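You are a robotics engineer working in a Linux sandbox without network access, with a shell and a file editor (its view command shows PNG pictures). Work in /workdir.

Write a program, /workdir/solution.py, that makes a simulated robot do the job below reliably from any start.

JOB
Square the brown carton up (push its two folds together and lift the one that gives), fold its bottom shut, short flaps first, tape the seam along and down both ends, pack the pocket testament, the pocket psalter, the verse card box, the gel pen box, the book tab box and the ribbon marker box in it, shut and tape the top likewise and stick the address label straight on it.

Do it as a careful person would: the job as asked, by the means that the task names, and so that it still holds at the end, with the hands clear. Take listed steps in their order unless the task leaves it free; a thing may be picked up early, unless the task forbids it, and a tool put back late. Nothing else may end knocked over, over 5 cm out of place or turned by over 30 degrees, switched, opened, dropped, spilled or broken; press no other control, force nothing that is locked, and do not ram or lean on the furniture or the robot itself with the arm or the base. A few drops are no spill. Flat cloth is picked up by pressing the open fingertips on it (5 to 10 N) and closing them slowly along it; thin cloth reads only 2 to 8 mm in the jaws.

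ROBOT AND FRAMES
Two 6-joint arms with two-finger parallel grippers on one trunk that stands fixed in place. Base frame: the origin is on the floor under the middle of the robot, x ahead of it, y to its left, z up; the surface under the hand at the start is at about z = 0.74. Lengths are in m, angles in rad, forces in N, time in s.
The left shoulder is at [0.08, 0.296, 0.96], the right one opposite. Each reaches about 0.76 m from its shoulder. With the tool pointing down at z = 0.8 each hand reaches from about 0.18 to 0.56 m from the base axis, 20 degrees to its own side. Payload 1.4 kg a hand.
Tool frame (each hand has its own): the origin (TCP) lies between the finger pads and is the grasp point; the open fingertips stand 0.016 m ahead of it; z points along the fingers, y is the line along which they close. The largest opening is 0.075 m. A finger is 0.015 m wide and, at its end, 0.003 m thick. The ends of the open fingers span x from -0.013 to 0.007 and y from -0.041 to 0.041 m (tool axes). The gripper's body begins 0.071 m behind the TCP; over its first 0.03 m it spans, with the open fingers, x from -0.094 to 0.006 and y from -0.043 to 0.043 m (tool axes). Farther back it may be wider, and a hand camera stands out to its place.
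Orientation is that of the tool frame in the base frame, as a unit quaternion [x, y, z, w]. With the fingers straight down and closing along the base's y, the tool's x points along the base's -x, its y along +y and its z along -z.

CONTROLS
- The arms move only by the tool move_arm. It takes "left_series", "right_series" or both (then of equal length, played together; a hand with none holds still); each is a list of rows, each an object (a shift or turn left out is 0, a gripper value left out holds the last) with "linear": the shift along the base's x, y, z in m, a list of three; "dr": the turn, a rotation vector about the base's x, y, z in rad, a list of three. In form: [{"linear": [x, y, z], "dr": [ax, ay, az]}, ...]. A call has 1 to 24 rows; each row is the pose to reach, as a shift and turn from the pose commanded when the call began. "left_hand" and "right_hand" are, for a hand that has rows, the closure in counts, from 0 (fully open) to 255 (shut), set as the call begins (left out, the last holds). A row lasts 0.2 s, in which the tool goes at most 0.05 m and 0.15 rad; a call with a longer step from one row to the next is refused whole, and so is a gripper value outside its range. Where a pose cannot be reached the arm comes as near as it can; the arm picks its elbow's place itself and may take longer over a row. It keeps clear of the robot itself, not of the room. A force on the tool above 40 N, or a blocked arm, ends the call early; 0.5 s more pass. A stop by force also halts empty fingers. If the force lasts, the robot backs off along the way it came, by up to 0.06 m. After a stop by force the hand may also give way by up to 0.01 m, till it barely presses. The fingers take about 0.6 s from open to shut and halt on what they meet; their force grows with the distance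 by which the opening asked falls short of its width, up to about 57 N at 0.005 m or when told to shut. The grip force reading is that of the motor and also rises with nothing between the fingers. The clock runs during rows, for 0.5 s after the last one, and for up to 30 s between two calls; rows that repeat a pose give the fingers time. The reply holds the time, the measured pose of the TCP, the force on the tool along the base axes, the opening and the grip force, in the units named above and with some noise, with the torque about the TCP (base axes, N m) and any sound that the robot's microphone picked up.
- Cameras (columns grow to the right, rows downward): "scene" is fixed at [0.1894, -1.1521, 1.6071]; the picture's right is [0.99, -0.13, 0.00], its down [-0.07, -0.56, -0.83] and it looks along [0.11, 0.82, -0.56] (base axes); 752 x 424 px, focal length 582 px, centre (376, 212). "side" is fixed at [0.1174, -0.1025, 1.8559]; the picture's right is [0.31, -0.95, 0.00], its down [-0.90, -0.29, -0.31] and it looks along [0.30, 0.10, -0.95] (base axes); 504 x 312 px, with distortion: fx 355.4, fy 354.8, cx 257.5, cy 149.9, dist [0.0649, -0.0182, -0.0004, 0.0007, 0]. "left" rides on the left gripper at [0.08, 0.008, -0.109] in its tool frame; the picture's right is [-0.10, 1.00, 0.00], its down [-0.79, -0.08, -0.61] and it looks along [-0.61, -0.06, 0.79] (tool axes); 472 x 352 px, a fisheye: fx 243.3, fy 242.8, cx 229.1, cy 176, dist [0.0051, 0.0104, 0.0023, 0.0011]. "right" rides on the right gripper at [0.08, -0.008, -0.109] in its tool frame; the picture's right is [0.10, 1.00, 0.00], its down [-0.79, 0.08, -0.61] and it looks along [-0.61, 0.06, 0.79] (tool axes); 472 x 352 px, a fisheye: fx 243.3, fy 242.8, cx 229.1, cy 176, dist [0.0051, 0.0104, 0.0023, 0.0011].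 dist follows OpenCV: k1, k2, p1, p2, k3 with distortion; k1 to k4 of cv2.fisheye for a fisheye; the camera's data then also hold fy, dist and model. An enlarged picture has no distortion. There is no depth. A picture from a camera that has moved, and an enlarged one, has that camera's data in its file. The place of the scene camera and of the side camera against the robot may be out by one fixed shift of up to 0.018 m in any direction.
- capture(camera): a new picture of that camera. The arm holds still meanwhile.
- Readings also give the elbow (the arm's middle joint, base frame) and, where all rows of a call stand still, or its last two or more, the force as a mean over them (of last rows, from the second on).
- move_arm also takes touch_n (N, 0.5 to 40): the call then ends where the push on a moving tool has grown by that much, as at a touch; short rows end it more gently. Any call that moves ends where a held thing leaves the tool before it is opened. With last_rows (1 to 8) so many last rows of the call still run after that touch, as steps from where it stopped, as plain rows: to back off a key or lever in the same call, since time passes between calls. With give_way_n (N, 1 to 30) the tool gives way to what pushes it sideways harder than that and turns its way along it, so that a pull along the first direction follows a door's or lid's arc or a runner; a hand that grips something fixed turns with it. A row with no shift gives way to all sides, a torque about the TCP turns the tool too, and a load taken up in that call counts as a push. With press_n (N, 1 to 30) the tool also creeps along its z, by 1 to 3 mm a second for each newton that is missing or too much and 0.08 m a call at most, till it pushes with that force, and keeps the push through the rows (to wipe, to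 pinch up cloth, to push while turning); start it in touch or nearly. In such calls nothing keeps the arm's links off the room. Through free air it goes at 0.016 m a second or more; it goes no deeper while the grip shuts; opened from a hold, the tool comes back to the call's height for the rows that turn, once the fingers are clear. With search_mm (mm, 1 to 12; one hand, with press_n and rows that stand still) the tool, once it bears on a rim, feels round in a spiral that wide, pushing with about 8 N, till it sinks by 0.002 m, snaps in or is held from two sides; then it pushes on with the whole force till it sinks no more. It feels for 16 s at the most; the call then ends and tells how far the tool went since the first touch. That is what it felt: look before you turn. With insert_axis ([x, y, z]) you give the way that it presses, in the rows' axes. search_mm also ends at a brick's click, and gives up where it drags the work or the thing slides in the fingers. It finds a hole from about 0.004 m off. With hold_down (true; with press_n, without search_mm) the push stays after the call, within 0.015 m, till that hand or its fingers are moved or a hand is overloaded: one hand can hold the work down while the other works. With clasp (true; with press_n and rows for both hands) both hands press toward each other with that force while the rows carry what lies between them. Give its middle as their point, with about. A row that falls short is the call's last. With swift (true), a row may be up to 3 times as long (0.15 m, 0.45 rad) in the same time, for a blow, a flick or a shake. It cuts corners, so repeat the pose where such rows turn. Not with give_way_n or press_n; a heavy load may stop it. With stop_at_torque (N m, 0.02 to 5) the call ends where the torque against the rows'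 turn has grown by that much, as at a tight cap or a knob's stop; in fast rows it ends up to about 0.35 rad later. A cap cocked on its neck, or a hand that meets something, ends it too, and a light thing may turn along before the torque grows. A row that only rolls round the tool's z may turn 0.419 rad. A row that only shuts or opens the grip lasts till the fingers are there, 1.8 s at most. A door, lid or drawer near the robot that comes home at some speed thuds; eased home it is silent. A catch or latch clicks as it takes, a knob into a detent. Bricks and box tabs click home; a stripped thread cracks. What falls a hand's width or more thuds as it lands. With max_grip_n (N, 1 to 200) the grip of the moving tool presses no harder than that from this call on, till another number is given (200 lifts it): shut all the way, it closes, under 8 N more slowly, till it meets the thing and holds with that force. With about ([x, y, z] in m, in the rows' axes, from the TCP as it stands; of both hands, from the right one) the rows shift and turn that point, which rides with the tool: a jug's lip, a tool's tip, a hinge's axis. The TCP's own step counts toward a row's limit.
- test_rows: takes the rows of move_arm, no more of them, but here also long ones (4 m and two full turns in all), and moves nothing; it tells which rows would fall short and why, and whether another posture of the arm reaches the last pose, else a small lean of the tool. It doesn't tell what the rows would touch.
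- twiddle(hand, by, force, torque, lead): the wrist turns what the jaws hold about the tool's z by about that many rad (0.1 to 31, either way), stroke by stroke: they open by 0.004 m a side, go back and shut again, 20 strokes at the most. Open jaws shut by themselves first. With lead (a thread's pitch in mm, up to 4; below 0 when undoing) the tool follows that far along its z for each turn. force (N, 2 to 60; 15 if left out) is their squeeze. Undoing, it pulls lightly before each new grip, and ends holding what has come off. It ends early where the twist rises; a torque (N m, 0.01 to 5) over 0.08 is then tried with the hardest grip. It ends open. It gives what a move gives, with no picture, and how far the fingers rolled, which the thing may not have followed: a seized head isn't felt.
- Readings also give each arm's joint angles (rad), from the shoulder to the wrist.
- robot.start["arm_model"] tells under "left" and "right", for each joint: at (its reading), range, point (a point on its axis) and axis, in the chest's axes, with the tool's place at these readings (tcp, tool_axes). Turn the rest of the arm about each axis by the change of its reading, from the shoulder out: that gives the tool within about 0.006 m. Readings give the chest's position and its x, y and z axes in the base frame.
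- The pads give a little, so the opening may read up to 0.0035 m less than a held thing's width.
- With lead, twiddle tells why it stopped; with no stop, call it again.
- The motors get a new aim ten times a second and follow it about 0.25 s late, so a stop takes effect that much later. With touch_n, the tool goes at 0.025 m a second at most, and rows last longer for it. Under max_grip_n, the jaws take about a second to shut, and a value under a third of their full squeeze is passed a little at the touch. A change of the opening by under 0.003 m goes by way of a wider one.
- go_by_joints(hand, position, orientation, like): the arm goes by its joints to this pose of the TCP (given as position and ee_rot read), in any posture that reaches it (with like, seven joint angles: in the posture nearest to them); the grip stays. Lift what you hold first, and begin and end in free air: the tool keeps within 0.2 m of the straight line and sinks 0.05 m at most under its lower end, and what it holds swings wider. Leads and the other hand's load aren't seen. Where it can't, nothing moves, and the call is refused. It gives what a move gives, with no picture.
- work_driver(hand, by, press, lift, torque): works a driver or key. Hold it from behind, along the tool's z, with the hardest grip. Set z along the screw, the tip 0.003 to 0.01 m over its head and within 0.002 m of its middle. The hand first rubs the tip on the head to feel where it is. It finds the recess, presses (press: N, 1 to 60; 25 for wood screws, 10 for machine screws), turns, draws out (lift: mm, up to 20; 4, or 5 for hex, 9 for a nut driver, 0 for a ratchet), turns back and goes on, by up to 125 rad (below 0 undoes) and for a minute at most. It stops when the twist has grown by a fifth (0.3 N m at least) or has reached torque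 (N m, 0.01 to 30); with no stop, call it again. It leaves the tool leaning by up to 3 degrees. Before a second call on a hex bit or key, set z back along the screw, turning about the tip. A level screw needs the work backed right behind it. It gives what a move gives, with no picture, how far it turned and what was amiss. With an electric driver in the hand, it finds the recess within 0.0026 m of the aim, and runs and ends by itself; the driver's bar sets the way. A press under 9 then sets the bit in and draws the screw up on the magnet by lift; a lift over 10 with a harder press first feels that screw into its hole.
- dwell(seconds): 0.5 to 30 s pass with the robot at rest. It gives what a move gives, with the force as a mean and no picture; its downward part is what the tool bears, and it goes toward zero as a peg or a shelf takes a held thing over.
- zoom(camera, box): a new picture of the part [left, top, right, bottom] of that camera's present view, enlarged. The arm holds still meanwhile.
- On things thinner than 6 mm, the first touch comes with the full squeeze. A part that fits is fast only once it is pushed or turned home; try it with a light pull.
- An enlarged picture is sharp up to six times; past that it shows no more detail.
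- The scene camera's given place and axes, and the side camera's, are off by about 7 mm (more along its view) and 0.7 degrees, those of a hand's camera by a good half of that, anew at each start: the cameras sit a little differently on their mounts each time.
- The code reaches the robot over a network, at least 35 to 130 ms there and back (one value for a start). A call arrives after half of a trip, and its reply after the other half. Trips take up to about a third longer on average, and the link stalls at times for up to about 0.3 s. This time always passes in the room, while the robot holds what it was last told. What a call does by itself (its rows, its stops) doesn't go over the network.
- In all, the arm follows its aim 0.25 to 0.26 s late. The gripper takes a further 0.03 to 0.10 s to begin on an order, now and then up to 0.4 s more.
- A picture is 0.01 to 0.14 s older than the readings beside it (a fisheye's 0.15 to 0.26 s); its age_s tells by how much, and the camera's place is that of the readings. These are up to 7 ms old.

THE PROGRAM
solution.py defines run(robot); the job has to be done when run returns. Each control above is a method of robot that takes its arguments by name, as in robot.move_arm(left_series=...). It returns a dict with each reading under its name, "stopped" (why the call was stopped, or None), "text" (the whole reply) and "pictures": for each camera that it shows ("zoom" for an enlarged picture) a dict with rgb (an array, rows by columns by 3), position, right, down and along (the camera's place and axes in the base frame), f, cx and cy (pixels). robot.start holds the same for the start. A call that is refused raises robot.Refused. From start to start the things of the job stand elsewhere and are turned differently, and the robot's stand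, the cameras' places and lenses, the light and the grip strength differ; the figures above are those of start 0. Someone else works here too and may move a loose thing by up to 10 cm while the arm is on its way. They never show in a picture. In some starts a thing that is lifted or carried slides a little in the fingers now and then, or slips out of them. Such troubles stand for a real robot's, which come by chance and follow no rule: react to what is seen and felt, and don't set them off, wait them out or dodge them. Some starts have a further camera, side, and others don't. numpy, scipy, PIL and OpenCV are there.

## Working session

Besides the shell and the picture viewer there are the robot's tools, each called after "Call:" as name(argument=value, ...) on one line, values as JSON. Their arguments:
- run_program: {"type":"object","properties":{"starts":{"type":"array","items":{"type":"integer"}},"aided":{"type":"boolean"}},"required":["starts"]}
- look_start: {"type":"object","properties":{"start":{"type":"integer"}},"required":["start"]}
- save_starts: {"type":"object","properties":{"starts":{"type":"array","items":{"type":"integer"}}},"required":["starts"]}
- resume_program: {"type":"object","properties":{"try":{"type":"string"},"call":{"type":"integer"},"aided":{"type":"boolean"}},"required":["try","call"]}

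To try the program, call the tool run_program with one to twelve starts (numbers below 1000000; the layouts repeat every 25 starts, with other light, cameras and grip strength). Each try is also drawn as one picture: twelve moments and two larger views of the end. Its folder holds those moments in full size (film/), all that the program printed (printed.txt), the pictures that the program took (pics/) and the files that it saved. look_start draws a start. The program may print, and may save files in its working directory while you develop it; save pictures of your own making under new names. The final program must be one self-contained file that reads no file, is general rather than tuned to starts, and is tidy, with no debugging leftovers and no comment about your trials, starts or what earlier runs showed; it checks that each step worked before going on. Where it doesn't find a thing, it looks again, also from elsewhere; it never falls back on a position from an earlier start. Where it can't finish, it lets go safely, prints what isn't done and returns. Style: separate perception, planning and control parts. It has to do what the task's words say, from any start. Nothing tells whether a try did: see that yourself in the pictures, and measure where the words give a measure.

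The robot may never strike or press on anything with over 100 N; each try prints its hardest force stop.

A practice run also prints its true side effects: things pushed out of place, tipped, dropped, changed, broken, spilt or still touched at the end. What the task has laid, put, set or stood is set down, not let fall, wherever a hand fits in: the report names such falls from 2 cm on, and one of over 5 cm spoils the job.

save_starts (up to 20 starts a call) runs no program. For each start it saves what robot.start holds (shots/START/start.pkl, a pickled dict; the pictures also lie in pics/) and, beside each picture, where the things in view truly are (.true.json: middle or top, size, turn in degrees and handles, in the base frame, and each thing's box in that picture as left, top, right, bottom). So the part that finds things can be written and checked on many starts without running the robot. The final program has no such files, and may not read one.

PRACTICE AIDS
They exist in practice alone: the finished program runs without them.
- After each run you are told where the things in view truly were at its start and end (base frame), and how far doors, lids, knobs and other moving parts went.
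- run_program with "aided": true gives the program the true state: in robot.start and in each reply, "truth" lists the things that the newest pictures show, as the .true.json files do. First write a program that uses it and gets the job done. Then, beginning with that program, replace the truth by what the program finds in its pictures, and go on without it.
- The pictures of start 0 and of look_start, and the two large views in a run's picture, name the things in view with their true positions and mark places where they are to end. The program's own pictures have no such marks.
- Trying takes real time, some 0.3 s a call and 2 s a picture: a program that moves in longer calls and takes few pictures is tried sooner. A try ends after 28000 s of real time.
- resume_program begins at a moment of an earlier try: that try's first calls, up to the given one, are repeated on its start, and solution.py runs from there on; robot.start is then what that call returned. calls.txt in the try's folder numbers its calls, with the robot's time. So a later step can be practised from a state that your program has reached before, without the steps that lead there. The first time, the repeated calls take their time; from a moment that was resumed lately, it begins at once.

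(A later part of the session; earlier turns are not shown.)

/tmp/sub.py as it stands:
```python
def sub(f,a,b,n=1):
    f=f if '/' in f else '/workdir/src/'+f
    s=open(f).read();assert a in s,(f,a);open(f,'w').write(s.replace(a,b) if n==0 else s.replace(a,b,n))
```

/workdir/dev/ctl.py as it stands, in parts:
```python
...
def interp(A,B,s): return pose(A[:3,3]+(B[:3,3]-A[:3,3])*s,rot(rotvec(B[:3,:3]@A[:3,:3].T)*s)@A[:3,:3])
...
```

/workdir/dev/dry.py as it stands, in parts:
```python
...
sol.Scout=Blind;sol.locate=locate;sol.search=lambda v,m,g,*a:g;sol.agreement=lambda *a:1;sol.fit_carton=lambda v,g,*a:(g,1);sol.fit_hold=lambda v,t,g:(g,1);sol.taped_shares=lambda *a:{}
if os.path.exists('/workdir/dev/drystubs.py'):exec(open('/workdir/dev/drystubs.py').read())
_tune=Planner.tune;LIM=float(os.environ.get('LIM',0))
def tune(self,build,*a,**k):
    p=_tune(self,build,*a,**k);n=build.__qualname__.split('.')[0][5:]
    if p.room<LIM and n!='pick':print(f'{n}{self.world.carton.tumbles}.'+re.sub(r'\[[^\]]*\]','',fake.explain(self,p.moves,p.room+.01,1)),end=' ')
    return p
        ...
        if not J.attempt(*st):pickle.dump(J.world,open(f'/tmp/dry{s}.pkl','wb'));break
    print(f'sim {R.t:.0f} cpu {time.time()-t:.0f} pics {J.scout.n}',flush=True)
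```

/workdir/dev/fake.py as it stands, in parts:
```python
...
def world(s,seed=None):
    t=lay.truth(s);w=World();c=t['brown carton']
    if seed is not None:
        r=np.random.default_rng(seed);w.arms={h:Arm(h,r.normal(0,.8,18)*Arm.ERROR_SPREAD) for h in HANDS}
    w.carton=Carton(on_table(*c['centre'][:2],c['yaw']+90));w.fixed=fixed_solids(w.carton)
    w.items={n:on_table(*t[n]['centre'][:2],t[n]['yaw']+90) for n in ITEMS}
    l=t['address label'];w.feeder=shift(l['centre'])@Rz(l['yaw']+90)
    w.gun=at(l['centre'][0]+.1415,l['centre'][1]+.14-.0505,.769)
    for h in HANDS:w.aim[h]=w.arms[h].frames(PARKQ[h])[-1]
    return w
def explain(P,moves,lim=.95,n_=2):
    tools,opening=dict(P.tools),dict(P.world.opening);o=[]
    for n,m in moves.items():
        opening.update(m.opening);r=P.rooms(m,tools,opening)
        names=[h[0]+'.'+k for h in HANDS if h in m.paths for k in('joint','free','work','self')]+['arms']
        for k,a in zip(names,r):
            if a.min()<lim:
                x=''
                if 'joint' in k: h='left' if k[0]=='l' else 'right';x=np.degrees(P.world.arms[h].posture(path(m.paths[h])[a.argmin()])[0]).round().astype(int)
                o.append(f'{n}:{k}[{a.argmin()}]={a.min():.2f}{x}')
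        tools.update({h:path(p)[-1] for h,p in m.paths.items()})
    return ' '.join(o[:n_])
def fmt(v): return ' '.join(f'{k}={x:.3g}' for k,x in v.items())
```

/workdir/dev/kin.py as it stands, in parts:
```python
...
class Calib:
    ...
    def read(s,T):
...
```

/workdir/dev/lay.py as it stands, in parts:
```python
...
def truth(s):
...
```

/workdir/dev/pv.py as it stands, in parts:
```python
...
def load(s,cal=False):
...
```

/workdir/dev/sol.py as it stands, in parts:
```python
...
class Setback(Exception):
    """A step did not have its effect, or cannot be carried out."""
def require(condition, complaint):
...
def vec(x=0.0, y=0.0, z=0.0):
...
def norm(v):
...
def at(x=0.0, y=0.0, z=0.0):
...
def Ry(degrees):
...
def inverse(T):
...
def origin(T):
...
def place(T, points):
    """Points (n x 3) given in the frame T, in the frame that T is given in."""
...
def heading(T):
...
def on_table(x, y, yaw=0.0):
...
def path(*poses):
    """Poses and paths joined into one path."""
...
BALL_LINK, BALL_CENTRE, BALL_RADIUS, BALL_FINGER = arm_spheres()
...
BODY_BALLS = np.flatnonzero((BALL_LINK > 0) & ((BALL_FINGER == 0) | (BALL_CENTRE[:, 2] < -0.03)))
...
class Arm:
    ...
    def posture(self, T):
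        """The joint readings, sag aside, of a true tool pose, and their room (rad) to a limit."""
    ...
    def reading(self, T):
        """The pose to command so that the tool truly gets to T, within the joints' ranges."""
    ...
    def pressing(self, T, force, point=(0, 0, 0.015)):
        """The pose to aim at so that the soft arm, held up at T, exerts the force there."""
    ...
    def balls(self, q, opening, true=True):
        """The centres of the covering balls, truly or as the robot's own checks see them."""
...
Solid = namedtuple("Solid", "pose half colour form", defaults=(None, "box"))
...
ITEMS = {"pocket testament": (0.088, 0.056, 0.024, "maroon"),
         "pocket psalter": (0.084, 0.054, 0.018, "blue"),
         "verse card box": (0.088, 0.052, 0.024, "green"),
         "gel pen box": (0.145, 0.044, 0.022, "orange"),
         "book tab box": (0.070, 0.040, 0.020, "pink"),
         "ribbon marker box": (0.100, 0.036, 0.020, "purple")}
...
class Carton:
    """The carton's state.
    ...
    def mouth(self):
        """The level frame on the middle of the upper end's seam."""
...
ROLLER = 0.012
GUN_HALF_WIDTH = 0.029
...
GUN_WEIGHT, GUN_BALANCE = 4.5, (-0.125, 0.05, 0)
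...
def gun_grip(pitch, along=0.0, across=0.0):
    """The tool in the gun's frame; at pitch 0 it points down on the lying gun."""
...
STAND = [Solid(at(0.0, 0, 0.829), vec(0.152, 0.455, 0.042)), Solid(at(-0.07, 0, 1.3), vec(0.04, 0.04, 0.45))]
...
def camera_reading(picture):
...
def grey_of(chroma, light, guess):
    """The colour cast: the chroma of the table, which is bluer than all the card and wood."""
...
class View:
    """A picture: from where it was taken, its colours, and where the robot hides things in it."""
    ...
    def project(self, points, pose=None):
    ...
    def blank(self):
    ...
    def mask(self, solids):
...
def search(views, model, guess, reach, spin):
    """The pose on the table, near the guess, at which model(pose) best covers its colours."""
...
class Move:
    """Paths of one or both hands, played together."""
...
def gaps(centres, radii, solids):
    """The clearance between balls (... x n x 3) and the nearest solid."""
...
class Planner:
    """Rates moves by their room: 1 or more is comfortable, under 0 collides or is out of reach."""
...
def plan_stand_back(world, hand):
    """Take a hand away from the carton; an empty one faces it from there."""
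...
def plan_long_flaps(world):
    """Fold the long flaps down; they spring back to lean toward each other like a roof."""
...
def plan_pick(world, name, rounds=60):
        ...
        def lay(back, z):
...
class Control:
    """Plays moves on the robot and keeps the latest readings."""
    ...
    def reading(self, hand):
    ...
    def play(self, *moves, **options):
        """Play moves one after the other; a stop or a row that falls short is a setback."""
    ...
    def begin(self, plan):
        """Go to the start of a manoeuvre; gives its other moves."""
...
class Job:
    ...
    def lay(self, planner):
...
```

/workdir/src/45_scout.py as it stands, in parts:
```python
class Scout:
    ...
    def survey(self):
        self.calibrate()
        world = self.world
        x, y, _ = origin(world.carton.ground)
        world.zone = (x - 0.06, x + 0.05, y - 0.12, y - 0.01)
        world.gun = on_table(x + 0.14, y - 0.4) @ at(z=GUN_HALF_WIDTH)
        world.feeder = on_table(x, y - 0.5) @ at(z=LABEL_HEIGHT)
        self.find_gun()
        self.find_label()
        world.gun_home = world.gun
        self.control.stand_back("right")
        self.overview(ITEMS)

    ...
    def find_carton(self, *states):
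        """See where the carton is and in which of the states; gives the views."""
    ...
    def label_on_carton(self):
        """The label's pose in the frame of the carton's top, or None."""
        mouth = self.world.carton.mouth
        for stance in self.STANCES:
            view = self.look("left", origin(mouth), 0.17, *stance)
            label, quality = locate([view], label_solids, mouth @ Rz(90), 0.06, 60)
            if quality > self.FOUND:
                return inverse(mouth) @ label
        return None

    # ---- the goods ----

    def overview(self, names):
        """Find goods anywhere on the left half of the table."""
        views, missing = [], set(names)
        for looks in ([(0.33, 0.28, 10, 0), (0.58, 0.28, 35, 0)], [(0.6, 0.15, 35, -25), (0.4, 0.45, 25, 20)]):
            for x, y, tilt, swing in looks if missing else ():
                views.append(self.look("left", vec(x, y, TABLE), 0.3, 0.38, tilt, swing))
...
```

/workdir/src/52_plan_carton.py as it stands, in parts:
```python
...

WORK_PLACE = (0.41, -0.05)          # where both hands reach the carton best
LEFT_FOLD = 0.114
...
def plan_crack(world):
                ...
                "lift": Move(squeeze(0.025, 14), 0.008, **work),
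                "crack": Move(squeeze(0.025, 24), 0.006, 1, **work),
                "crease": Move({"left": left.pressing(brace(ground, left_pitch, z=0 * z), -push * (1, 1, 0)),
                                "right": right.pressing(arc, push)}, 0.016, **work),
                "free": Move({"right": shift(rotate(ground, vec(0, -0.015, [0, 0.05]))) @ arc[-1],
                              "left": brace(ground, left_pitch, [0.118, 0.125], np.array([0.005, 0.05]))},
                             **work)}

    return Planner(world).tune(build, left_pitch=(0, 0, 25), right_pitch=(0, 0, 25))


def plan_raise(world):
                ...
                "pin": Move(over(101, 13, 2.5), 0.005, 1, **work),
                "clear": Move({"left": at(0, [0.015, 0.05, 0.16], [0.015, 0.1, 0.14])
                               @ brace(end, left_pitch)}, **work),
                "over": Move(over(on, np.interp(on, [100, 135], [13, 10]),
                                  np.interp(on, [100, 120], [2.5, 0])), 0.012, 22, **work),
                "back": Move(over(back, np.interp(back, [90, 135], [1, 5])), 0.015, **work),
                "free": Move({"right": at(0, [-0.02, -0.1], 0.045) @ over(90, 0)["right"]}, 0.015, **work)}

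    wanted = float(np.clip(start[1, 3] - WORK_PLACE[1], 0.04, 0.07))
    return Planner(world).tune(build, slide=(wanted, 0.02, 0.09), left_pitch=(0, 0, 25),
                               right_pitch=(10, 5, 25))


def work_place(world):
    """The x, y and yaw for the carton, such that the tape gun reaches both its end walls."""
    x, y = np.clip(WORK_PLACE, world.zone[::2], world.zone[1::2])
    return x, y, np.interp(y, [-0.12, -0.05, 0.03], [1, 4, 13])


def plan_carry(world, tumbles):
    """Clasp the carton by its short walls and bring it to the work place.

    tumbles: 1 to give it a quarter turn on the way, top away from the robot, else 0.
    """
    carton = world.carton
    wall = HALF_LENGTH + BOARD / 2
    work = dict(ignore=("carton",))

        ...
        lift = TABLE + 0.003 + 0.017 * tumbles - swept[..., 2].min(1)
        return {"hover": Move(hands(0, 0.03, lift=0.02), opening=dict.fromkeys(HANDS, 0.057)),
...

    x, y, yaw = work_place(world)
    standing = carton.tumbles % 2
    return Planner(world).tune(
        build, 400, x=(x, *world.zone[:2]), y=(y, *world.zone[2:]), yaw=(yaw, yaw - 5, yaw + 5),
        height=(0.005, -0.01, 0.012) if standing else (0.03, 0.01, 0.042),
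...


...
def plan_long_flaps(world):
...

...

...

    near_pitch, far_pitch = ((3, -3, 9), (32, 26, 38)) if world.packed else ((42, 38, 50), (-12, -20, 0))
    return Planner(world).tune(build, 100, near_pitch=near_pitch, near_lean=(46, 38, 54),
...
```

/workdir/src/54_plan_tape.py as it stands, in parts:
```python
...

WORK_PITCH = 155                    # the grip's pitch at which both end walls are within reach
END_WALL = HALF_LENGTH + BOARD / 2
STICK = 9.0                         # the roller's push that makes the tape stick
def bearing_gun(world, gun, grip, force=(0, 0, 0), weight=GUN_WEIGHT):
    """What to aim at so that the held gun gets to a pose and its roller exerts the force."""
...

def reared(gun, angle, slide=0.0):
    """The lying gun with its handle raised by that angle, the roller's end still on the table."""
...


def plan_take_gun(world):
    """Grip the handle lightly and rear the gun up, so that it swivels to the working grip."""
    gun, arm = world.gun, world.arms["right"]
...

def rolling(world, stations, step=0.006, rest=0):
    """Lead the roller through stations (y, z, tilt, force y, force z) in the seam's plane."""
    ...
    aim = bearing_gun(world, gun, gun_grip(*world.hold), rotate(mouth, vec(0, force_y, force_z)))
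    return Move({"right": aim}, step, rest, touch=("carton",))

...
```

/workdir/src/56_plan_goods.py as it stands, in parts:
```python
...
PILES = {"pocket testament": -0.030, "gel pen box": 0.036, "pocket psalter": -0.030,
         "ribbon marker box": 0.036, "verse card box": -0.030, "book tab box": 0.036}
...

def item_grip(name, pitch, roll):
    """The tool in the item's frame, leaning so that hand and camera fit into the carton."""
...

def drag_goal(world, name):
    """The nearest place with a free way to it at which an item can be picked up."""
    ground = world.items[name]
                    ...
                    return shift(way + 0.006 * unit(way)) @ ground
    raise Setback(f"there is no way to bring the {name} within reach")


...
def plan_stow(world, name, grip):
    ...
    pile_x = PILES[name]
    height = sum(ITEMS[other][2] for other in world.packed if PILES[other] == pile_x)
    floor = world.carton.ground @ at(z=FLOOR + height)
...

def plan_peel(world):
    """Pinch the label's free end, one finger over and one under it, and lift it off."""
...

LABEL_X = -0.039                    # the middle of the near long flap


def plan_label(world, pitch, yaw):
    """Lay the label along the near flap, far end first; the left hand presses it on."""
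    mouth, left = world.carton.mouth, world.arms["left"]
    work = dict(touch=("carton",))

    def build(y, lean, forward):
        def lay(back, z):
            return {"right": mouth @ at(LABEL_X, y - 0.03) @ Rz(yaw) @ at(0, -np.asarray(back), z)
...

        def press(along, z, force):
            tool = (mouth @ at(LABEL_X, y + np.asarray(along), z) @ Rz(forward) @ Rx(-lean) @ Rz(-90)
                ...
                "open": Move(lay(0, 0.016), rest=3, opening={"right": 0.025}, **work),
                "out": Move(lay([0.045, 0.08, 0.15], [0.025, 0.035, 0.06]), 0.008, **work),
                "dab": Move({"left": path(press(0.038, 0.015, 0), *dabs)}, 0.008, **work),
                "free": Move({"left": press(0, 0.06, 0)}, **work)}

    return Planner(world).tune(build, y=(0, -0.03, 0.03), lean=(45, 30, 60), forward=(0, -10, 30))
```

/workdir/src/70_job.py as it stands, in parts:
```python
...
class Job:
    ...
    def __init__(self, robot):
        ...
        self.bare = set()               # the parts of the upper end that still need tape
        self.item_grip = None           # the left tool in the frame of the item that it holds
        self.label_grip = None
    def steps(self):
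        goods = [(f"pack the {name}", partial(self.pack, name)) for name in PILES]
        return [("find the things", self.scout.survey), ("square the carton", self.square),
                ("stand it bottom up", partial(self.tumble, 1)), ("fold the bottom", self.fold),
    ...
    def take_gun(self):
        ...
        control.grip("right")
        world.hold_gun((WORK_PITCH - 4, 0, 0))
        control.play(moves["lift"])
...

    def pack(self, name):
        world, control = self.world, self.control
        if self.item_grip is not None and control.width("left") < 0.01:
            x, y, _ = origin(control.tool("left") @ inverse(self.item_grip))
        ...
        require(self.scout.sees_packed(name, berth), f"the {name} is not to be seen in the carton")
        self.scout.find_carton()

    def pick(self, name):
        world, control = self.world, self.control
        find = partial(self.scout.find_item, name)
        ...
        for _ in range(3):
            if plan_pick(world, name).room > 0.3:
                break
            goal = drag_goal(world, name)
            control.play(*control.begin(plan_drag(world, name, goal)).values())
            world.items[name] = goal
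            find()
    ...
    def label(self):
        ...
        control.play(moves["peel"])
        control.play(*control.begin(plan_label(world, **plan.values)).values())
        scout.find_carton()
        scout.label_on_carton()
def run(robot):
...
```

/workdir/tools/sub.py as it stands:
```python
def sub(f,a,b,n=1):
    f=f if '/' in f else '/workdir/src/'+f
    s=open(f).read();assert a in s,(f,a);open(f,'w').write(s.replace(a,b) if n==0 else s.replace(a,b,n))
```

```bash
cd /workdir; cat > dev/drystubs.py <<'E'
Control.LEAST_ROOM=-99
_go=Control.go
def go(c,m):
    try:_go(c,m)
    except Setback:
        print('NOWAY(%s)'%sys._getframe(2).f_code.co_name,end=' ')
        for h,p in m.paths.items():c.world.aim[h]=c.world.arms[h].reading(path(p))[0]
Control.go=go
_dg=sol.drag_goal
def dg(w,n):
    try:print('drag',end=' ');return _dg(w,n)
    except Setback:
        p=plan_pick(w,n);print('NODRAG',n.split()[-2],origin(w.items[n])[:2],round(heading(w.items[n])),fake.explain(Planner(w),p.moves,p.room+.01,1),end=' ');pickle.dump((w,n),open(f'/tmp/nodrag{s}_{n[-8:-4]}.pkl','wb'));raise Skip
class Skip(Exception):pass
sol.drag_goal=dg
_pack=Job.pack
def pack(j,n):
    try:_pack(j,n)
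    except Skip:j.world.packed[n]=j.world.carton.ground@at(PILES[n],-.05,.01)@Rz(90);del j.world.items[n]
Job.pack=pack
E
tools/dry 0 1 2 3 4 5 6 7 8 9 10 11 12 > /tmp/d1 2>&1 & sleep 1; timeout 570 tools/dry 13 14 15 16 17 18 19 20 21 22 23 24 > /tmp/d2 2>&1; cat /tmp/d1 /tmp/d2 | cut -c1-420
```

```text
0 [0.335 0.068] take_gun1.hover:r.self=-1.35 put_gun1.free:r.self=-1.39 drag drag drag take_gun3.hover:r.self=-1.35 tack3.cut:r.free=-0.25 strip3.cut:r.free=-0.25 put_gun3.free:r.self=-1.39 sim 1021 cpu 55 pics 102
1 [0.411 0.121] long_flaps1.hover:r.joint=-3.97 take_gun1.lower:r.free=-0.82 strip1.crest:r.joint=-1.48 put_gun1.swivel:r.free=-0.81 drag NODRAG pocket [0.297 0.305] 3 hover:l.free[0]=-0.35 take_gun3.lower:r.free=-0.82 put_gun3.swivel:r.free=-0.81 label3.out:r.joint=-3.50 sim 973 cpu 67 pics 95
2 [0.424 0.054] drag NODRAG pen [0.662 0.327] 82 hover:l.joint[0]=-3.64[ -2  82 -76  81 -44 -85] tack3.cut:r.free=-0.27 strip3.cut:r.free=-0.27 label3.out:r.joint=-0.54 sim 926 cpu 61 pics 95
3 [ 0.32  -0.058] take_gun1.lower:r.free=-2.12 put_gun1.swivel:r.free=-2.11 take_gun3.lower:r.free=-2.12 tack3.cut:r.free=-0.29 strip3.cut:r.free=-0.29 put_gun3.swivel:r.free=-2.11 label3.out:r.joint=-2.31 sim 970 cpu 56 pics 99
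4 [0.387 0.07 ] take_gun1.hover:r.self=-1.18 put_gun1.free:r.self=-1.28 drag drag take_gun3.hover:r.self=-1.18 tack3.cut:r.free=-0.13 strip3.cut:r.free=-0.13 put_gun3.free:r.self=-1.28 label3.out:r.joint=-5.24 sim 992 cpu 57 pics 101
5 [ 0.386 -0.017] take_gun1.lower:r.free=-0.82 put_gun1.swivel:r.free=-0.81 drag take_gun3.lower:r.free=-0.82 tack3.cut:r.free=-0.19 strip3.cut:r.free=-0.19 put_gun3.swivel:r.free=-0.81 sim 978 cpu 45 pics 100
6 [0.382 0.036] take_gun1.lower:r.free=-0.48 put_gun1.swivel:r.free=-0.46 drag take_gun3.lower:r.free=-0.48 tack3.lay:r.free=-0.03 put_gun3.swivel:r.free=-0.46 sim 1007 cpu 68 pics 100
7 [0.483 0.02 ] crack0.brace:l.free=-0.19 raise0.brace:l.free=-0.14 long_flaps1.hover:r.joint=-1.71 strip1.crest:r.joint=-0.17 drag drag tack3.cut:r.free=-0.04 strip3.cut:r.free=-0.04 sim 995 cpu 60 pics 101
8 [0.386 0.007] drag drag NODRAG pocket [0.214 0.289] -154 lower:l.free[0]=-2.43 tack3.cut:r.free=-0.03 strip3.cut:r.free=-0.03 sim 962 cpu 47 pics 96
13 [0.395 0.111] crack0.brace:l.free=-0.22 raise0.brace:l.free=-0.14 take_gun1.hover:r.self=-1.16 put_gun1.free:r.self=-1.17 take_gun3.hover:r.self=-1.16 tack3.cut:r.free=-0.11 strip3.cut:r.free=-0.11 put_gun3.free:r.self=-1.17 label3.out:r.joint=-5.00 sim 984 cpu 56 pics 99
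14 [0.349 0.066] take_gun1.lower:r.free=-0.82 put_gun1.swivel:r.free=-0.81 drag take_gun3.lower:r.free=-0.82 tack3.cut:r.free=-0.22 strip3.cut:r.free=-0.22 put_gun3.swivel:r.free=-0.81 sim 981 cpu 51 pics 100
15 [0.37  0.144] take_gun1.lower:r.free=-0.82 strip1.crest:r.joint=-0.71 put_gun1.swivel:r.free=-0.81 take_gun3.lower:r.free=-0.82 tack3.cut:r.free=-0.07 strip3.cut:r.free=-0.07 put_gun3.swivel:r.free=-0.81 label3.out:r.joint=-5.41 sim 995 cpu 52 pics 99
16 [ 0.485 -0.019] long_flaps1.hover:r.joint=-0.86 drag drag tack3.cut:r.free=-0.27 strip3.cut:r.free=-0.27 sim 984 cpu 45 pics 101
17 [0.334 0.1  ] crack0.lower:r.free=-0.65 strip1.crest:r.joint=-0.73 drag drag drag long_flaps3.press:l.free=-1.16 tack3.cut:r.free=-0.03 strip3.hold:l.free=-0.94 sim 1048 cpu 43 pics 102
18 [ 0.41 -0.04] drag drag tack3.cut:r.free=-0.18 strip3.cut:r.free=-0.18 sim 1015 cpu 45 pics 101
19 [0.435 0.059] drag tack3.cut:r.free=-0.14 strip3.cut:r.free=-0.14 sim 981 cpu 53 pics 100
20 [ 0.391 -0.035] drag tack3.cut:r.free=-0.01 strip3.cut:r.free=-0.01 sim 985 cpu 60 pics 100
21 [0.411 0.115] drag tack3.cut:r.free=-0.17 strip3.hold:l.free=-0.27 label3.out:r.joint=-0.87 sim 997 cpu 58 pics 100
22 [ 0.498 -0.058] crack0.lower:r.free=-0.47 long_flaps1.hover:r.joint=-1.62 drag drag tack3.cut:r.free=-0.20 strip3.cut:r.free=-0.20 sim 964 cpu 54 pics 101
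```

```bash
cd /workdir; cat dev/lay.py; cat > /tmp/g.py <<'E'
from fake import *
import glob
X={}
for d in glob.glob('/workdir/runs/064*'):X[int(d.split('start')[1])%25]=pickle.load(open(d+'/data.pkl','rb'))[1][-1]['truth']
for s in range(25):
    t={**lay.truth(s),**X.get(s,{})};g=t.get('red tape gun');l=t['address label'];c=t['brown carton']
    print(s,np.array(c['centre'][:2]),round(c['yaw']+90),np.array(l['centre'][:2]),round(l['yaw']+90),(np.array(g['centre'][:2]),round(g['yaw'])) if g else '')
E
tools/py /tmp/g.py | sed 's/array//'; tail -n 4 /tmp/d1 | cut -c1-330
```

```text
import json,glob,numpy as np
def truth(s):
    o={}
    for f in glob.glob(f'/workdir/shots/{s}/pics/*.true.json'):
        for t in json.load(open(f))['things']:o[t['name']]=t
    return o
ITEMS=['pocket testament','pocket psalter','verse card box','gel pen box','book tab box','ribbon marker box']
0 [0.335 0.068] 1 [ 0.327 -0.439] -4 
1 [0.411 0.121] -10 [ 0.335 -0.375] 0 
2 [0.424 0.054] 9 [ 0.394 -0.435] -7 
3 [ 0.32  -0.058] 3 [ 0.255 -0.53 ] 2 (([ 0.356, -0.388]), 1)
4 [0.387 0.07 ] 0 [ 0.335 -0.425] 0 
5 [ 0.386 -0.017] 17 [ 0.355 -0.492] 3 
6 [0.382 0.036] 4 [ 0.369 -0.478] -4 
7 [0.483 0.02 ] 1 [ 0.439 -0.492] 3 
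8 [0.386 0.007] -11 [ 0.405 -0.535] 6 (([ 0.348, -0.374]), -3)
9 [ 0.437 -0.03 ] 0 [ 0.385 -0.525] 0 (([ 0.476, -0.382]), 3)
10 [ 0.387 -0.009] -10 [ 0.446 -0.493] -2 
11 [0.487 0.12 ] 0 [ 0.435 -0.375] 0 (([ 0.526, -0.232]), 3)
12 [0.389 0.088] 13 [ 0.388 -0.429] -11 
13 [0.395 0.111] -4 [ 0.324 -0.387] -2 
14 [0.349 0.066] 1 [ 0.358 -0.441] 5 
15 [0.37  0.144] -13 [ 0.346 -0.389] 2 
16 [ 0.485 -0.019] 16 [ 0.503 -0.534] 0 (([ 0.483, -0.348]), -3)
17 [0.334 0.1  ] -24 [ 0.414 -0.385] -7 
18 [ 0.41 -0.04] 17 [ 0.438 -0.534] 5 
19 [0.435 0.059] 13 [ 0.403 -0.443] 7 
20 [ 0.391 -0.035] 7 [ 0.415 -0.531] -8 
21 [0.411 0.115] 5 [ 0.394 -0.394] -3 (([ 0.43 , -0.211]), -5)
22 [ 0.498 -0.058] 0 [ 0.494 -0.53 ] -11 
23 [ 0.387 -0.08 ] 0 [ 0.335 -0.575] 0 (([ 0.426, -0.432]), 3)
24 [0.352 0.022] -1 [ 0.305 -0.494] -3 
7 [0.483 0.02 ] crack0.brace:l.free=-0.19 raise0.brace:l.free=-0.14 long_flaps1.hover:r.joint=-1.71 strip1.crest:r.joint=-0.17 drag drag tack3.cut:r.free=-0.04 strip3.cut:r.free=-0.04 sim 995 cpu 60 pics 101
8 [0.386 0.007] drag drag NODRAG pocket [0.214 0.289] -154 lower:l.free[0]=-2.43 tack3.cut:r.free=-0.03 strip3.cut:r.free=-0.03 sim 962 cpu 47 pics 96
9 [ 0.437 -0.03 ] drag tack3.cut:r.free=-0.17 strip3.cut:r.free=-0.17 sim 974 cpu 59 pics 100
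10 [ 0.387 -0.009] drag NODRAG pocket [0.304 0.186] 12 lower:l.free[0]=-0.28 drag tack3.lay:r.free=-0.06 sim 976 cpu 46 pics 96
```

```bash
cd /workdir; cat > /tmp/g.py <<'E'
from fake import *
import glob
G={}
for s in range(25):
    t=lay.truth(s);l=t['address label'];p=pickle.load(open(f'/workdir/shots/{s}/start.pkl','rb'))['pictures'];V=[]
    for c in('scene','side'):
        if c not in p:continue
        v=View.__new__(View);P=p[c];v.pose=camera_reading(P);v.focal,v.centre=P['f'],np.array([P['cx'],P['cy']]);v.rgb=cv2.GaussianBlur(P['rgb'].astype(np.float32),(0,0),.7)
        ch=-np.diff(np.log(v.rgb+4),axis=-1);u=v.project(np.array([l['centre']]))[0].astype(int);v.shades={};v.clear=v.blank()+1
        T=v.mask([Solid(at(.5,l['centre'][1]+.1,.74),vec(.28,.2,0))])>0;li=v.rgb.mean(-1);v.chroma=ch-grey_of(ch[T],li[T],None);v.clear*=li>40;V.append(v)
    g=search(V,gun_solids,at(l['centre'][0]+.18,l['centre'][1]+.1,.769),.12,12);G[s]=g;print(s,origin(g@at(-.1415,.0505))[:2],round(heading(g)),end='; ')
pickle.dump(G,open('/workdir/dev/guns.pkl','wb'))
E
tools/py /tmp/g.py; tail -n 2 /tmp/d1 | cut -c1-330
```

```text
0 [ 0.385 -0.254] 4; 1 [ 0.434 -0.209] 6; 2 [ 0.482 -0.281] 1; 3 [ 0.345 -0.386] 1; 4 [ 0.416 -0.283] 3; 5 [ 0.468 -0.314] -1; 6 [ 0.391 -0.325] 5; 7 [ 0.434 -0.327] -1; 8 [ 0.345 -0.357] 0; 9 [ 0.483 -0.385] 6; 10 [ 0.43  -0.329] 1; 11 [ 0.529 -0.241] 5; 12 [ 0.425 -0.246] 3; 13 [ 0.407 -0.209] 11; 14 [ 0.313 -0.19 ] 1; 15 [ 0.416 -0.21 ] 0; 16 [ 0.476 -0.348] -4; 17 [ 0.376 -0.219] 12; 18 [ 0.511 -0.361] 5; 19 [ 0.487 -0.284] 1; 20 [ 0.459 -0.359] 4; 21 [ 0.427 -0.229] -3; 22 [ 0.556 -0.378] 2; 23 [ 0.406 -0.436] 7; 24 [ 0.326 -0.324] -4; 9 [ 0.437 -0.03 ] drag tack3.cut:r.free=-0.17 strip3.cut:r.free=-0.17 sim 974 cpu 59 pics 100
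10 [ 0.387 -0.009] drag NODRAG pocket [0.304 0.186] 12 lower:l.free[0]=-0.28 drag tack3.lay:r.free=-0.06 sim 976 cpu 46 pics 96
```

```bash
cd /workdir; pkill -f dry.py; python3 - <<'E'
import sys;sys.path.insert(0,'tools')
from sub import sub
sub('/workdir/dev/fake.py',"w.gun=at(l['centre'][0]+.1415,l['centre'][1]+.14-.0505,.769)","w.gun=pickle.load(open('/workdir/dev/guns.pkl','rb'))[s] if s!=14 else at(.5,-.33,.769)")
sub('/workdir/dev/fake.py',"                o.append(f'{n}:{k}","""                if 'free' in k or 'work' in k:
                    h='left' if k[0]=='l' else 'right';A=P.world.arms[h];T=path(m.paths[h])[a.argmin()];B=np.vstack([A.balls(A.posture(T)[0],opening[h]),place(T,P.loads[h][0])]);rad=np.r_[BALL_RADIUS,P.loads[h][1]];I=BODY_BALLS if 'work' in k else np.arange(2,len(rad))
                    g,nm,i=min(((d:=gaps(B[I],rad[I],G)).min(),nm,I[d.argmin()]) for nm,G in {**P.obstacles,'stand':STAND}.items() if nm not in m.ignore and (nm in m.touch)==('work' in k))
                    x='(%s/%s)'%('load' if i>=len(BALL_LINK) else 'finger' if BALL_FINGER[i] else f'L{BALL_LINK[i]}' if BALL_LINK[i]<6 else 'cam' if BALL_CENTRE[i,0]>0 else 'body',nm.split()[-1])
                o.append(f'{n}:{k}""")
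sub('54_plan_tape.py','step, rest, touch=("carton",))','step, rest, touch=("carton",), ignore=("packed",))')
sub('54_plan_tape.py','''WORK_PITCH = 155                    # the grip's pitch at which both end walls are within reach
''','')
sub('54_plan_tape.py','''def plan_take_gun(world):
''','''def work_pitch(world):
    """The least pitch of the grip at which the roller comfortably reaches the left end wall."""
    for pitch in range(148, 169, 4):
        crest = rolling(replace(world, hold=(pitch,)), [(END_WALL + ROLLER, 0, 12, -3.5, 0)])
        if world.arms["right"].posture(crest.paths["right"])[1] > 0.2:
            break
    return pitch


def plan_take_gun(world):
''')
s=open('src/54_plan_tape.py').read();a=s.index('def reared');b=s.index('def work_pitch');c=s.index('def plan_take_gun');d=s.index('def rolling')
s=s[:a]+s[b:c]+'''def swivel(gun, hold, pitch, rear, slide, lag):
    """The tool's path from a grip on the lying gun to the hold, the roller's end on the table."""
    share, foot = np.linspace(0, 1, 20), at(ROLLER, 0, -GUN_HALF_WIDTH)
    reared = gun @ at(slide * share) @ foot @ Ry(rear * share) @ inverse(foot)
    return reared @ gun_grip(pitch + (hold[0] - pitch) * share ** lag, *hold[1:])


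SWIVEL_RANGES = dict(pitch=(20, -25, 35), rear=(66, 55, 78), slide=(0, -0.03, 0.08), lag=(1, 1, 1.8))


def plan_take_gun(world):
    """Grip the handle lightly and rear the gun up, so that it swivels to the working grip."""
    arm, hold = world.arms["right"], (work_pitch(world),)
    work = dict(touch=("table",), ignore=("gun",))

    def build(**values):
        way = swivel(world.gun, hold, **values)
        return {"hover": Move({"right": at(z=0.06) @ way[0]}, opening={"right": 0.05}),
                "lower": Move({"right": way[0]}, 0.02, 1, touch=("table", "gun")),
                "swivel": Move({"right": arm.pressing(way[1:], (0, 0, GUN_WEIGHT / 2))}, 0.015, 2, **work),
                "lift": Move({"right": at(z=0.06) @ way[-1]}, 0.015, **work)}

    return Planner(world).tune(build, **SWIVEL_RANGES)


def plan_put_gun(world):
    """The reverse of taking it."""
    arm, grip = world.arms["right"], gun_grip(*world.hold)
    work = dict(touch=("table",))

    def build(**values):
        way = swivel(world.gun_home, world.hold, **values)[::-1]
        return {"hover": Move({"right": bearing_gun(world, at(z=0.045) @ way[0] @ inverse(grip), grip)}),
                "land": Move({"right": way[0]}, 0.008, 2, **work),
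                "swivel": Move({"right": arm.pressing(way, (0, 0, 1.5))}, 0.015, 2, **work),
                "free": Move({"right": at(z=0.06) @ way[-1]}, 0.03, opening={"right": 0.05}, **work)}

    return Planner(replace(world, load={})).tune(build, **SWIVEL_RANGES)


'''+s[d:]
open('src/54_plan_tape.py','w').write(s)
sub('70_job.py','(WORK_PITCH - 4, 0, 0)','(work_pitch(world) - 4, 0, 0)')
sub('56_plan_goods.py','lay([0.045, 0.08, 0.15], [0.025, 0.035, 0.06])','lay([0.045, 0.055], [0.025, 0.045])')
sub('56_plan_goods.py','''                "dab": Move({"left": path(press(0.038, 0.015, 0), *dabs)}''','''                "away": away,
                "dab": Move({"left": path(press(0.038, 0.015, 0), *dabs)}''')
sub('56_plan_goods.py','''    work = dict(touch=("carton",))

    def build(y, lean, forward):''','''    work = dict(touch=("carton",))
    away = plan_stand_back(world, "right").moves["hover"]

    def build(y, lean, forward):''')
sub('70_job.py','''        control.play(*control.begin(plan_label(world, **plan.values)).values())
''','''        *laying, away, dab, free = control.begin(plan_label(world, **plan.values)).values()
        control.play(*laying)
        control.go(away)
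        control.play(dab, free)
''')
sub('70_job.py','''        goods = [(f"pack the {name}", partial(self.pack, name)) for name in PILES]
''','''        goods = [("pack the goods", self.pack)] * len(ITEMS)
''')
sub('70_job.py','''    def pack(self, name):
        world, control = self.world, self.control
''','''    def pack(self):
        world, control = self.world, self.control
        name = self.item = self.item or next_item(world)
''')
sub('70_job.py','''        self.scout.find_carton()

    def pick''','''        self.scout.find_carton()
        self.item = None

    def pick''')
sub('70_job.py','''        self.item_grip = None           #''','''        self.item = None                # the name of the item that is being packed
        self.item_grip = None           #''')
sub('70_job.py','''            goal = drag_goal(world, name)
''','''            goal = drag_goal(world, name)
            require(goal is not None, f"there is no way to bring the {name} within reach")
''')
sub('70_job.py','plan_pick(world, name).room > 0.3','within_reach(world, name)')
sub('56_plan_goods.py','''    raise Setback(f"there is no way to bring the {name} within reach")
''','''    return None


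def next_item(world):
    """An item that can be picked up or drawn near, if possible one for the lower pile."""
    names = sorted((name for name in PILES if name in world.items), key=lambda name: len(pile_of(world, name)))
    return next((name for name in names if within_reach(world, name) or drag_goal(world, name) is not None),
                names[0])
''')
sub('56_plan_goods.py','''def drag_goal(world, name):
    """The nearest place with a free way to it at which an item can be picked up."""''','''def within_reach(world, name):
    return plan_pick(world, name).room > 0.3


def drag_goal(world, name):
    """The nearest place with a free way to it at which an item can be picked up, or None."""''')
sub('56_plan_goods.py','''def item_grip(''','''def pile_of(world, name):
    """What is already packed on that item's pile."""
    return [other for other in world.packed if PILES[other] == PILES[name]]


def item_grip(''')
sub('56_plan_goods.py','for other in world.packed if PILES[other] == pile_x)','for other in pile_of(world, name))')
sub('45_scout.py','world.zone = (x - 0.06,','world.zone = (min(x - 0.06, 0.37),')
sub('/workdir/dev/drystubs.py',open('/workdir/dev/drystubs.py').read().split('Control.go=go\n')[1],'''_pd=sol.plan_drag
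def pd(w,n,g):print('drag%d'%(1e3*norm(origin(g)-origin(w.items[n]))),end=' ');return _pd(w,n,g)
sol.plan_drag=pd
''')
sub('/workdir/dev/dry.py',"if p.room<LIM and n!='pick':","if p.room<LIM and n not in('pick','put_gun') and (n,self.world.carton.tumbles)!=('take_gun',3):")
sub('/workdir/dev/dry.py',"f'sim {R.t:.0f} cpu {time.time()-t:.0f} pics {J.scout.n}'","''.join('AB'[PILES[n]>0] for n in J.world.packed)")
E
cat > tools/dryall <<'E'
#!/bin/bash
# dryall N...: dry runs on two processors
/workdir/tools/build; echo "$@" | xargs -n1 -P2 sh -c 'OMP_NUM_THREADS=1 OPENBLAS_NUM_THREADS=1 python3 /workdir/dev/dry.py $0 2>&1 | tail -n 3' | sort -n | cut -c1-${W:-300}
E
chmod +x tools/dryall; time tools/dryall 0 1 2 3 4 7 8 10 11 13 15 16 17 21 22 24
```

```text
0 [0.335 0.068] drag60 drag60 drag60 strip3.hold:l.free=-0.48(cam/stand) ABABAB
1 [0.411 0.121] long_flaps1.hover:r.joint=-1.43 strip1.hold:l.free=-0.24(cam/stand) drag60 label3.out:r.joint=-0.15 BABAAB
2 [0.424 0.054] drag85 strip3.hold:l.free=-0.85(cam/stand) ABABAB
3 [ 0.32  -0.058] crack0.lower:r.free=-0.44(finger/gun) ABABAB
4 [0.387 0.07 ] drag35 drag85 label3.out:r.joint=-0.73 ABABAB
7 [0.483 0.02 ] crack0.brace:l.free=-0.19(finger/box) raise0.brace:l.free=-0.14(finger/box) drag35 drag110 strip3.hold:l.free=-0.34(cam/stand) ABABAB
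8 [0.386 0.007] drag60 drag110 ABBABA
10 [ 0.387 -0.009] drag110 drag85 BAABAB
11 [0.487 0.12 ] long_flaps1.hover:r.joint=-2.38 strip3.hold:l.free=-0.17(cam/stand) ABABAB
13 [0.395 0.111] crack0.lower:r.free=-0.29(finger/gun) raise0.brace:l.free=-0.14(finger/box) strip3.hold:l.free=-0.18(cam/stand) label3.out:r.joint=-3.51 ABABAB
15 [0.37  0.144] strip1.near:arms=-0.05 strip3.hold:l.free=-0.17(cam/stand) label3.out:r.joint=-1.71 ABABAB
16 [ 0.485 -0.019] drag85 drag135 ABABAB
17 [0.334 0.1  ] crack0.lower:r.free=-0.65(cam/stand) strip1.near:arms=-0.02 drag85 drag135 drag85 long_flaps3.press:l.free=-0.45(cam/stand) strip3.hold:l.free=-0.93(cam/stand) ABABAB
21 [0.411 0.115] crack0.lower:r.free=-0.03(finger/gun) drag160 strip3.hold:l.free=-0.29(cam/stand) ABABAB
22 [ 0.498 -0.058] long_flaps1.hover:r.joint=-1.02 drag110 drag85 ABABAB
24 [0.352 0.022] crack0.lower:r.free=-0.05(finger/gun) drag35 strip3.hold:l.free=-0.13(cam/stand) label3.out:r.joint=-2.11 ABABAB
real	8m16.980s
user	15m9.843s
sys	0m12.008s
```

```bash
cd /workdir; python3 - <<'E'
import sys;sys.path.insert(0,'tools')
from sub import sub
sub('52_plan_carton.py','WORK_PLACE = (0.41, -0.05)          # where both hands reach the carton best','WORK_X, WORK_Y = (0.385, 0.385, 0.40, 0.43), -0.05      # the best place, by the carton\'s tumbles')
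sub('52_plan_carton.py','WORK_PLACE[1]','WORK_Y')
s=open('src/52_plan_carton.py').read();a=s.index('def work_place');b=s.index('def plan_carry')
open('src/52_plan_carton.py','w').write(s[:a]+'''def work_place(world, tumbles):
    """The ranges of x, y and yaw in which the hands and the tape gun reach all of the carton."""
    slack = np.array([0, -1, 1]) * (1 if tumbles % 2 else 3)
    x = np.clip(np.clip(WORK_X[tumbles], *world.zone[:2]) + 0.015 * slack, *world.zone[:2])
    y = np.clip(np.clip(WORK_Y, *world.zone[2:]) + 0.015 * slack, *world.zone[2:])
    return dict(x=x, y=y, yaw=np.interp(y[0], [-0.12, -0.05, 0.03], [1, 4, 12]) + 3 * slack)


'''+s[b:])
sub('52_plan_carton.py','''    x, y, yaw = work_place(world)
''','')
sub('52_plan_carton.py','x=(x, *world.zone[:2]), y=(y, *world.zone[2:]), yaw=(yaw, yaw - 5, yaw + 5),','**work_place(world, carton.tumbles + tumbles),')
sub('45_scout.py','(min(x - 0.06, 0.37), x + 0.05, y - 0.12, y - 0.01)','(min(x - 0.06, 0.37), x + 0.06, y - 0.125, y - 0.01)')
sub('56_plan_goods.py','''LABEL_X = -0.039                    # the middle of the near long flap


def plan_label(world, pitch, yaw):
    """Lay the label along the near flap, far end first; the left hand presses it on."""
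''','''def plan_label(world, pitch, yaw):
    """Lay the label along a long flap, far end first; the left hand presses it on."""
''')
sub('56_plan_goods.py','''    away = plan''','''    flap = 0.039 * np.sign(0.4 - mouth[0, 3])       # the middle of the one that is better to reach
    away = plan''')
sub('56_plan_goods.py','LABEL_X','flap',0)
E
time tools/dryall 1 2 3 7 11 13 15 17 22 23
```

```text
1 [0.411 0.121] long_flaps1.hover:r.joint=-1.27 strip1.hold:l.free=-0.17(cam/stand) drag60 label3.out:r.joint=-1.13 BABAAB
2 [0.424 0.054] drag85 ABABAB
3 [ 0.32  -0.058] crack0.lower:r.free=-0.44(finger/gun) label3.out:r.joint=-3.89 ABABAB
7 [0.483 0.02 ] crack0.brace:l.free=-0.19(finger/box) raise0.brace:l.free=-0.14(finger/box) drag35 drag110 ABABAB
11 [0.487 0.12 ] long_flaps1.hover:r.joint=-2.18 ABABAB
13 [0.395 0.111] crack0.lower:r.free=-0.29(finger/gun) raise0.brace:l.free=-0.14(finger/box) label3.out:r.joint=-3.91 ABABAB
15 [0.37  0.144] label3.out:r.joint=-3.67 ABABAB
17 [0.334 0.1  ] crack0.lower:r.free=-0.65(cam/stand) drag85 drag135 drag85 strip3.hold:l.free=-0.30(cam/stand) label3.lay:r.free=-0.57(body/fixed) ABABAB
22 [ 0.498 -0.058] drag110 drag85 ABABAB
23 [ 0.387 -0.08 ] crack0.free:l.free=-0.22(finger/box) raise0.brace:l.free=-0.02(finger/box) drag110 BABAAB
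real	5m32.429s
user	10m4.341s
sys	0m6.781s
```

```bash
cd /workdir; cat > /tmp/f.py <<'E'
from fake import *
w=world(10);w.items={};w.gun=None;w.feeder=None;w.fixed=w.fixed[:1]
for x,y,yaw in((.38,-.07,3),(.43,-.05,4),(.43,.02,11)):
    w.carton=Carton(on_table(x,y,yaw),3,90,(90,)*4,(90,)*4)
    for p,yw in((30,0),(30,-20),(45,0),(40,-25)):
        P=plan_label(w,p,yw);print(x,y,p,yw,'%.2f'%P.room,explain(Planner(w),P.moves,min(.9,P.room+.01),1))
for x,y,yaw in((.385,-.05,4),(.385,.02,11),(.385,.02,3)):
    w.carton=Carton(on_table(x,y,yaw),1,90,(0,90,0,90));P=plan_long_flaps(w);print(x,y,yaw,fmt(P.values),explain(Planner(w),P.moves,.9,3))
E
tools/py /tmp/f.py
```

```text
0.38 -0.07 30 0 0.76 lay:r.work[2]=0.76(finger/carton)
0.38 -0.07 30 -20 0.42 lay:r.work[2]=0.42(finger/carton)
0.38 -0.07 45 0 0.84 press:arms[0]=0.84
0.38 -0.07 40 -25 0.63 lay:r.work[2]=0.63(finger/carton)
0.43 -0.05 30 0 0.76 lay:r.work[2]=0.76(finger/carton)
0.43 -0.05 30 -20 0.42 lay:r.work[2]=0.42(finger/carton)
0.43 -0.05 45 0 0.84 press:arms[0]=0.84
0.43 -0.05 40 -25 0.63 lay:r.work[2]=0.63(finger/carton)
0.43 0.02 30 0 0.76 lay:r.work[2]=0.76(finger/carton)
0.43 0.02 30 -20 0.42 lay:r.work[2]=0.42(finger/carton)
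0.43 0.02 45 0 0.84 press:arms[0]=0.84
0.43 0.02 40 -25 0.63 lay:r.work[2]=0.63(finger/carton)
0.385 -0.05 4 near_pitch=42.7 near_lean=46.4 far_pitch=0 far_lean=56.1 free:arms[0]=0.86
0.385 0.02 11 near_pitch=42.2 near_lean=45.8 far_pitch=0 far_lean=60 hover:r.joint[0]=-1.20[ 21  66 -76  84 -59  19] hover:r.free[0]=0.68(finger/carton) lower:r.joint[0]=0.14[ 21  66 -67  74 -59  19]
0.385 0.02 3 near_pitch=42.7 near_lean=45.9 far_pitch=0 far_lean=56.2 free:arms[0]=0.86
```

```bash
cd /workdir; python3 - <<'E'
import sys;sys.path.insert(0,'tools')
from sub import sub
sub('52_plan_carton.py','[1, 4, 12]','[1, 4, 8.5]')
sub('52_plan_carton.py','(-12, -20, 0)','(-12, -20, 6)')
sub('52_plan_carton.py','right_pitch=(0, 0, 25))','right_pitch=(0, -10, 25))')
s=open('src/56_plan_goods.py').read();a=s.index('def plan_peel');b=s.index('        def press(along')
s=s[:a]+'''def label_spot(world):
    """The middle of the long flap that is better to reach."""
    mouth = world.carton.mouth
    return mouth @ at(0.039 * np.sign(0.4 - mouth[0, 3]))


def laying(world, pitch, yaw, back, z):
    """The right hand, which holds the label with that pitch and yaw, over the label's spot."""
    return {"right": label_spot(world) @ at(y=-0.03) @ Rz(yaw) @ at(0, -np.asarray(back), z)
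            @ Rx(90 - pitch) @ DOWN @ FROM_TIP}


def plan_peel(world):
    """Pinch the label's free end, one finger over and one under it, and lift it off."""
    work = dict(touch=("feeder", "carton"))

    def build(pitch, yaw):
        def pinch(x, z):
            return {"right": world.feeder @ at(-0.03) @ Rz(yaw) @ at(x, 0, z) @ Ry(pitch - 90)
                    @ Rz(-90) @ DOWN @ FROM_TIP}

        return {"hover": Move(pinch(-0.04, 0.04), opening={"right": 0.031}),
                "enter": Move(pinch([-0.04, 0], 0), 0.01, 2, **work),
                "peel": Move(pinch([0, 0.01, 0, 0], [0.02, 0.045, 0.08, 0.13]), 0.006, **work),
                "later": Move(laying(world, pitch, yaw, [0, 0.055], [0.09, 0.045]), **work)}

    planner = Planner(world)
    plans = (planner.tune(build, pitch=(30, 25, 48), yaw=(0, *yaws)) for yaws in ((-40, 0), (0, 40)))
    return max(plans, key=lambda plan: plan.room)


def plan_label(world, pitch, yaw):
    """Lay the label along a long flap, far end first; the left hand presses it on."""
    spot, left, lay = label_spot(world), world.arms["left"], partial(laying, world, pitch, yaw)
    work = dict(touch=("carton",))
    away = plan_stand_back(world, "right").moves["hover"]

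    def build(lean, forward):
'''+s[b:]
open('src/56_plan_goods.py','w').write(s)
sub('56_plan_goods.py','''(mouth @ at(flap, y + np.asarray(along), z) @ Rz(forward) @ Rx(-lean) @ Rz(-90)
                    @ DOWN @ FROM_TIP)''','spot @ at(0, along, z) @ Rz(forward) @ Rx(-lean) @ Rz(-90) @ DOWN @ FROM_TIP')
sub('56_plan_goods.py','y=(0, -0.03, 0.03), lean','lean')
E
tools/dryall 3 13; tools/sol "lean=1,tries=2"
```

```text
3 [ 0.32  -0.058] crack0.lower:r.free=-0.43(finger/gun) ABABAB
13 [0.395 0.111] crack0.lower:r.free=-0.29(finger/gun) raise0.brace:l.free=-0.14(finger/box) ABABAB
```

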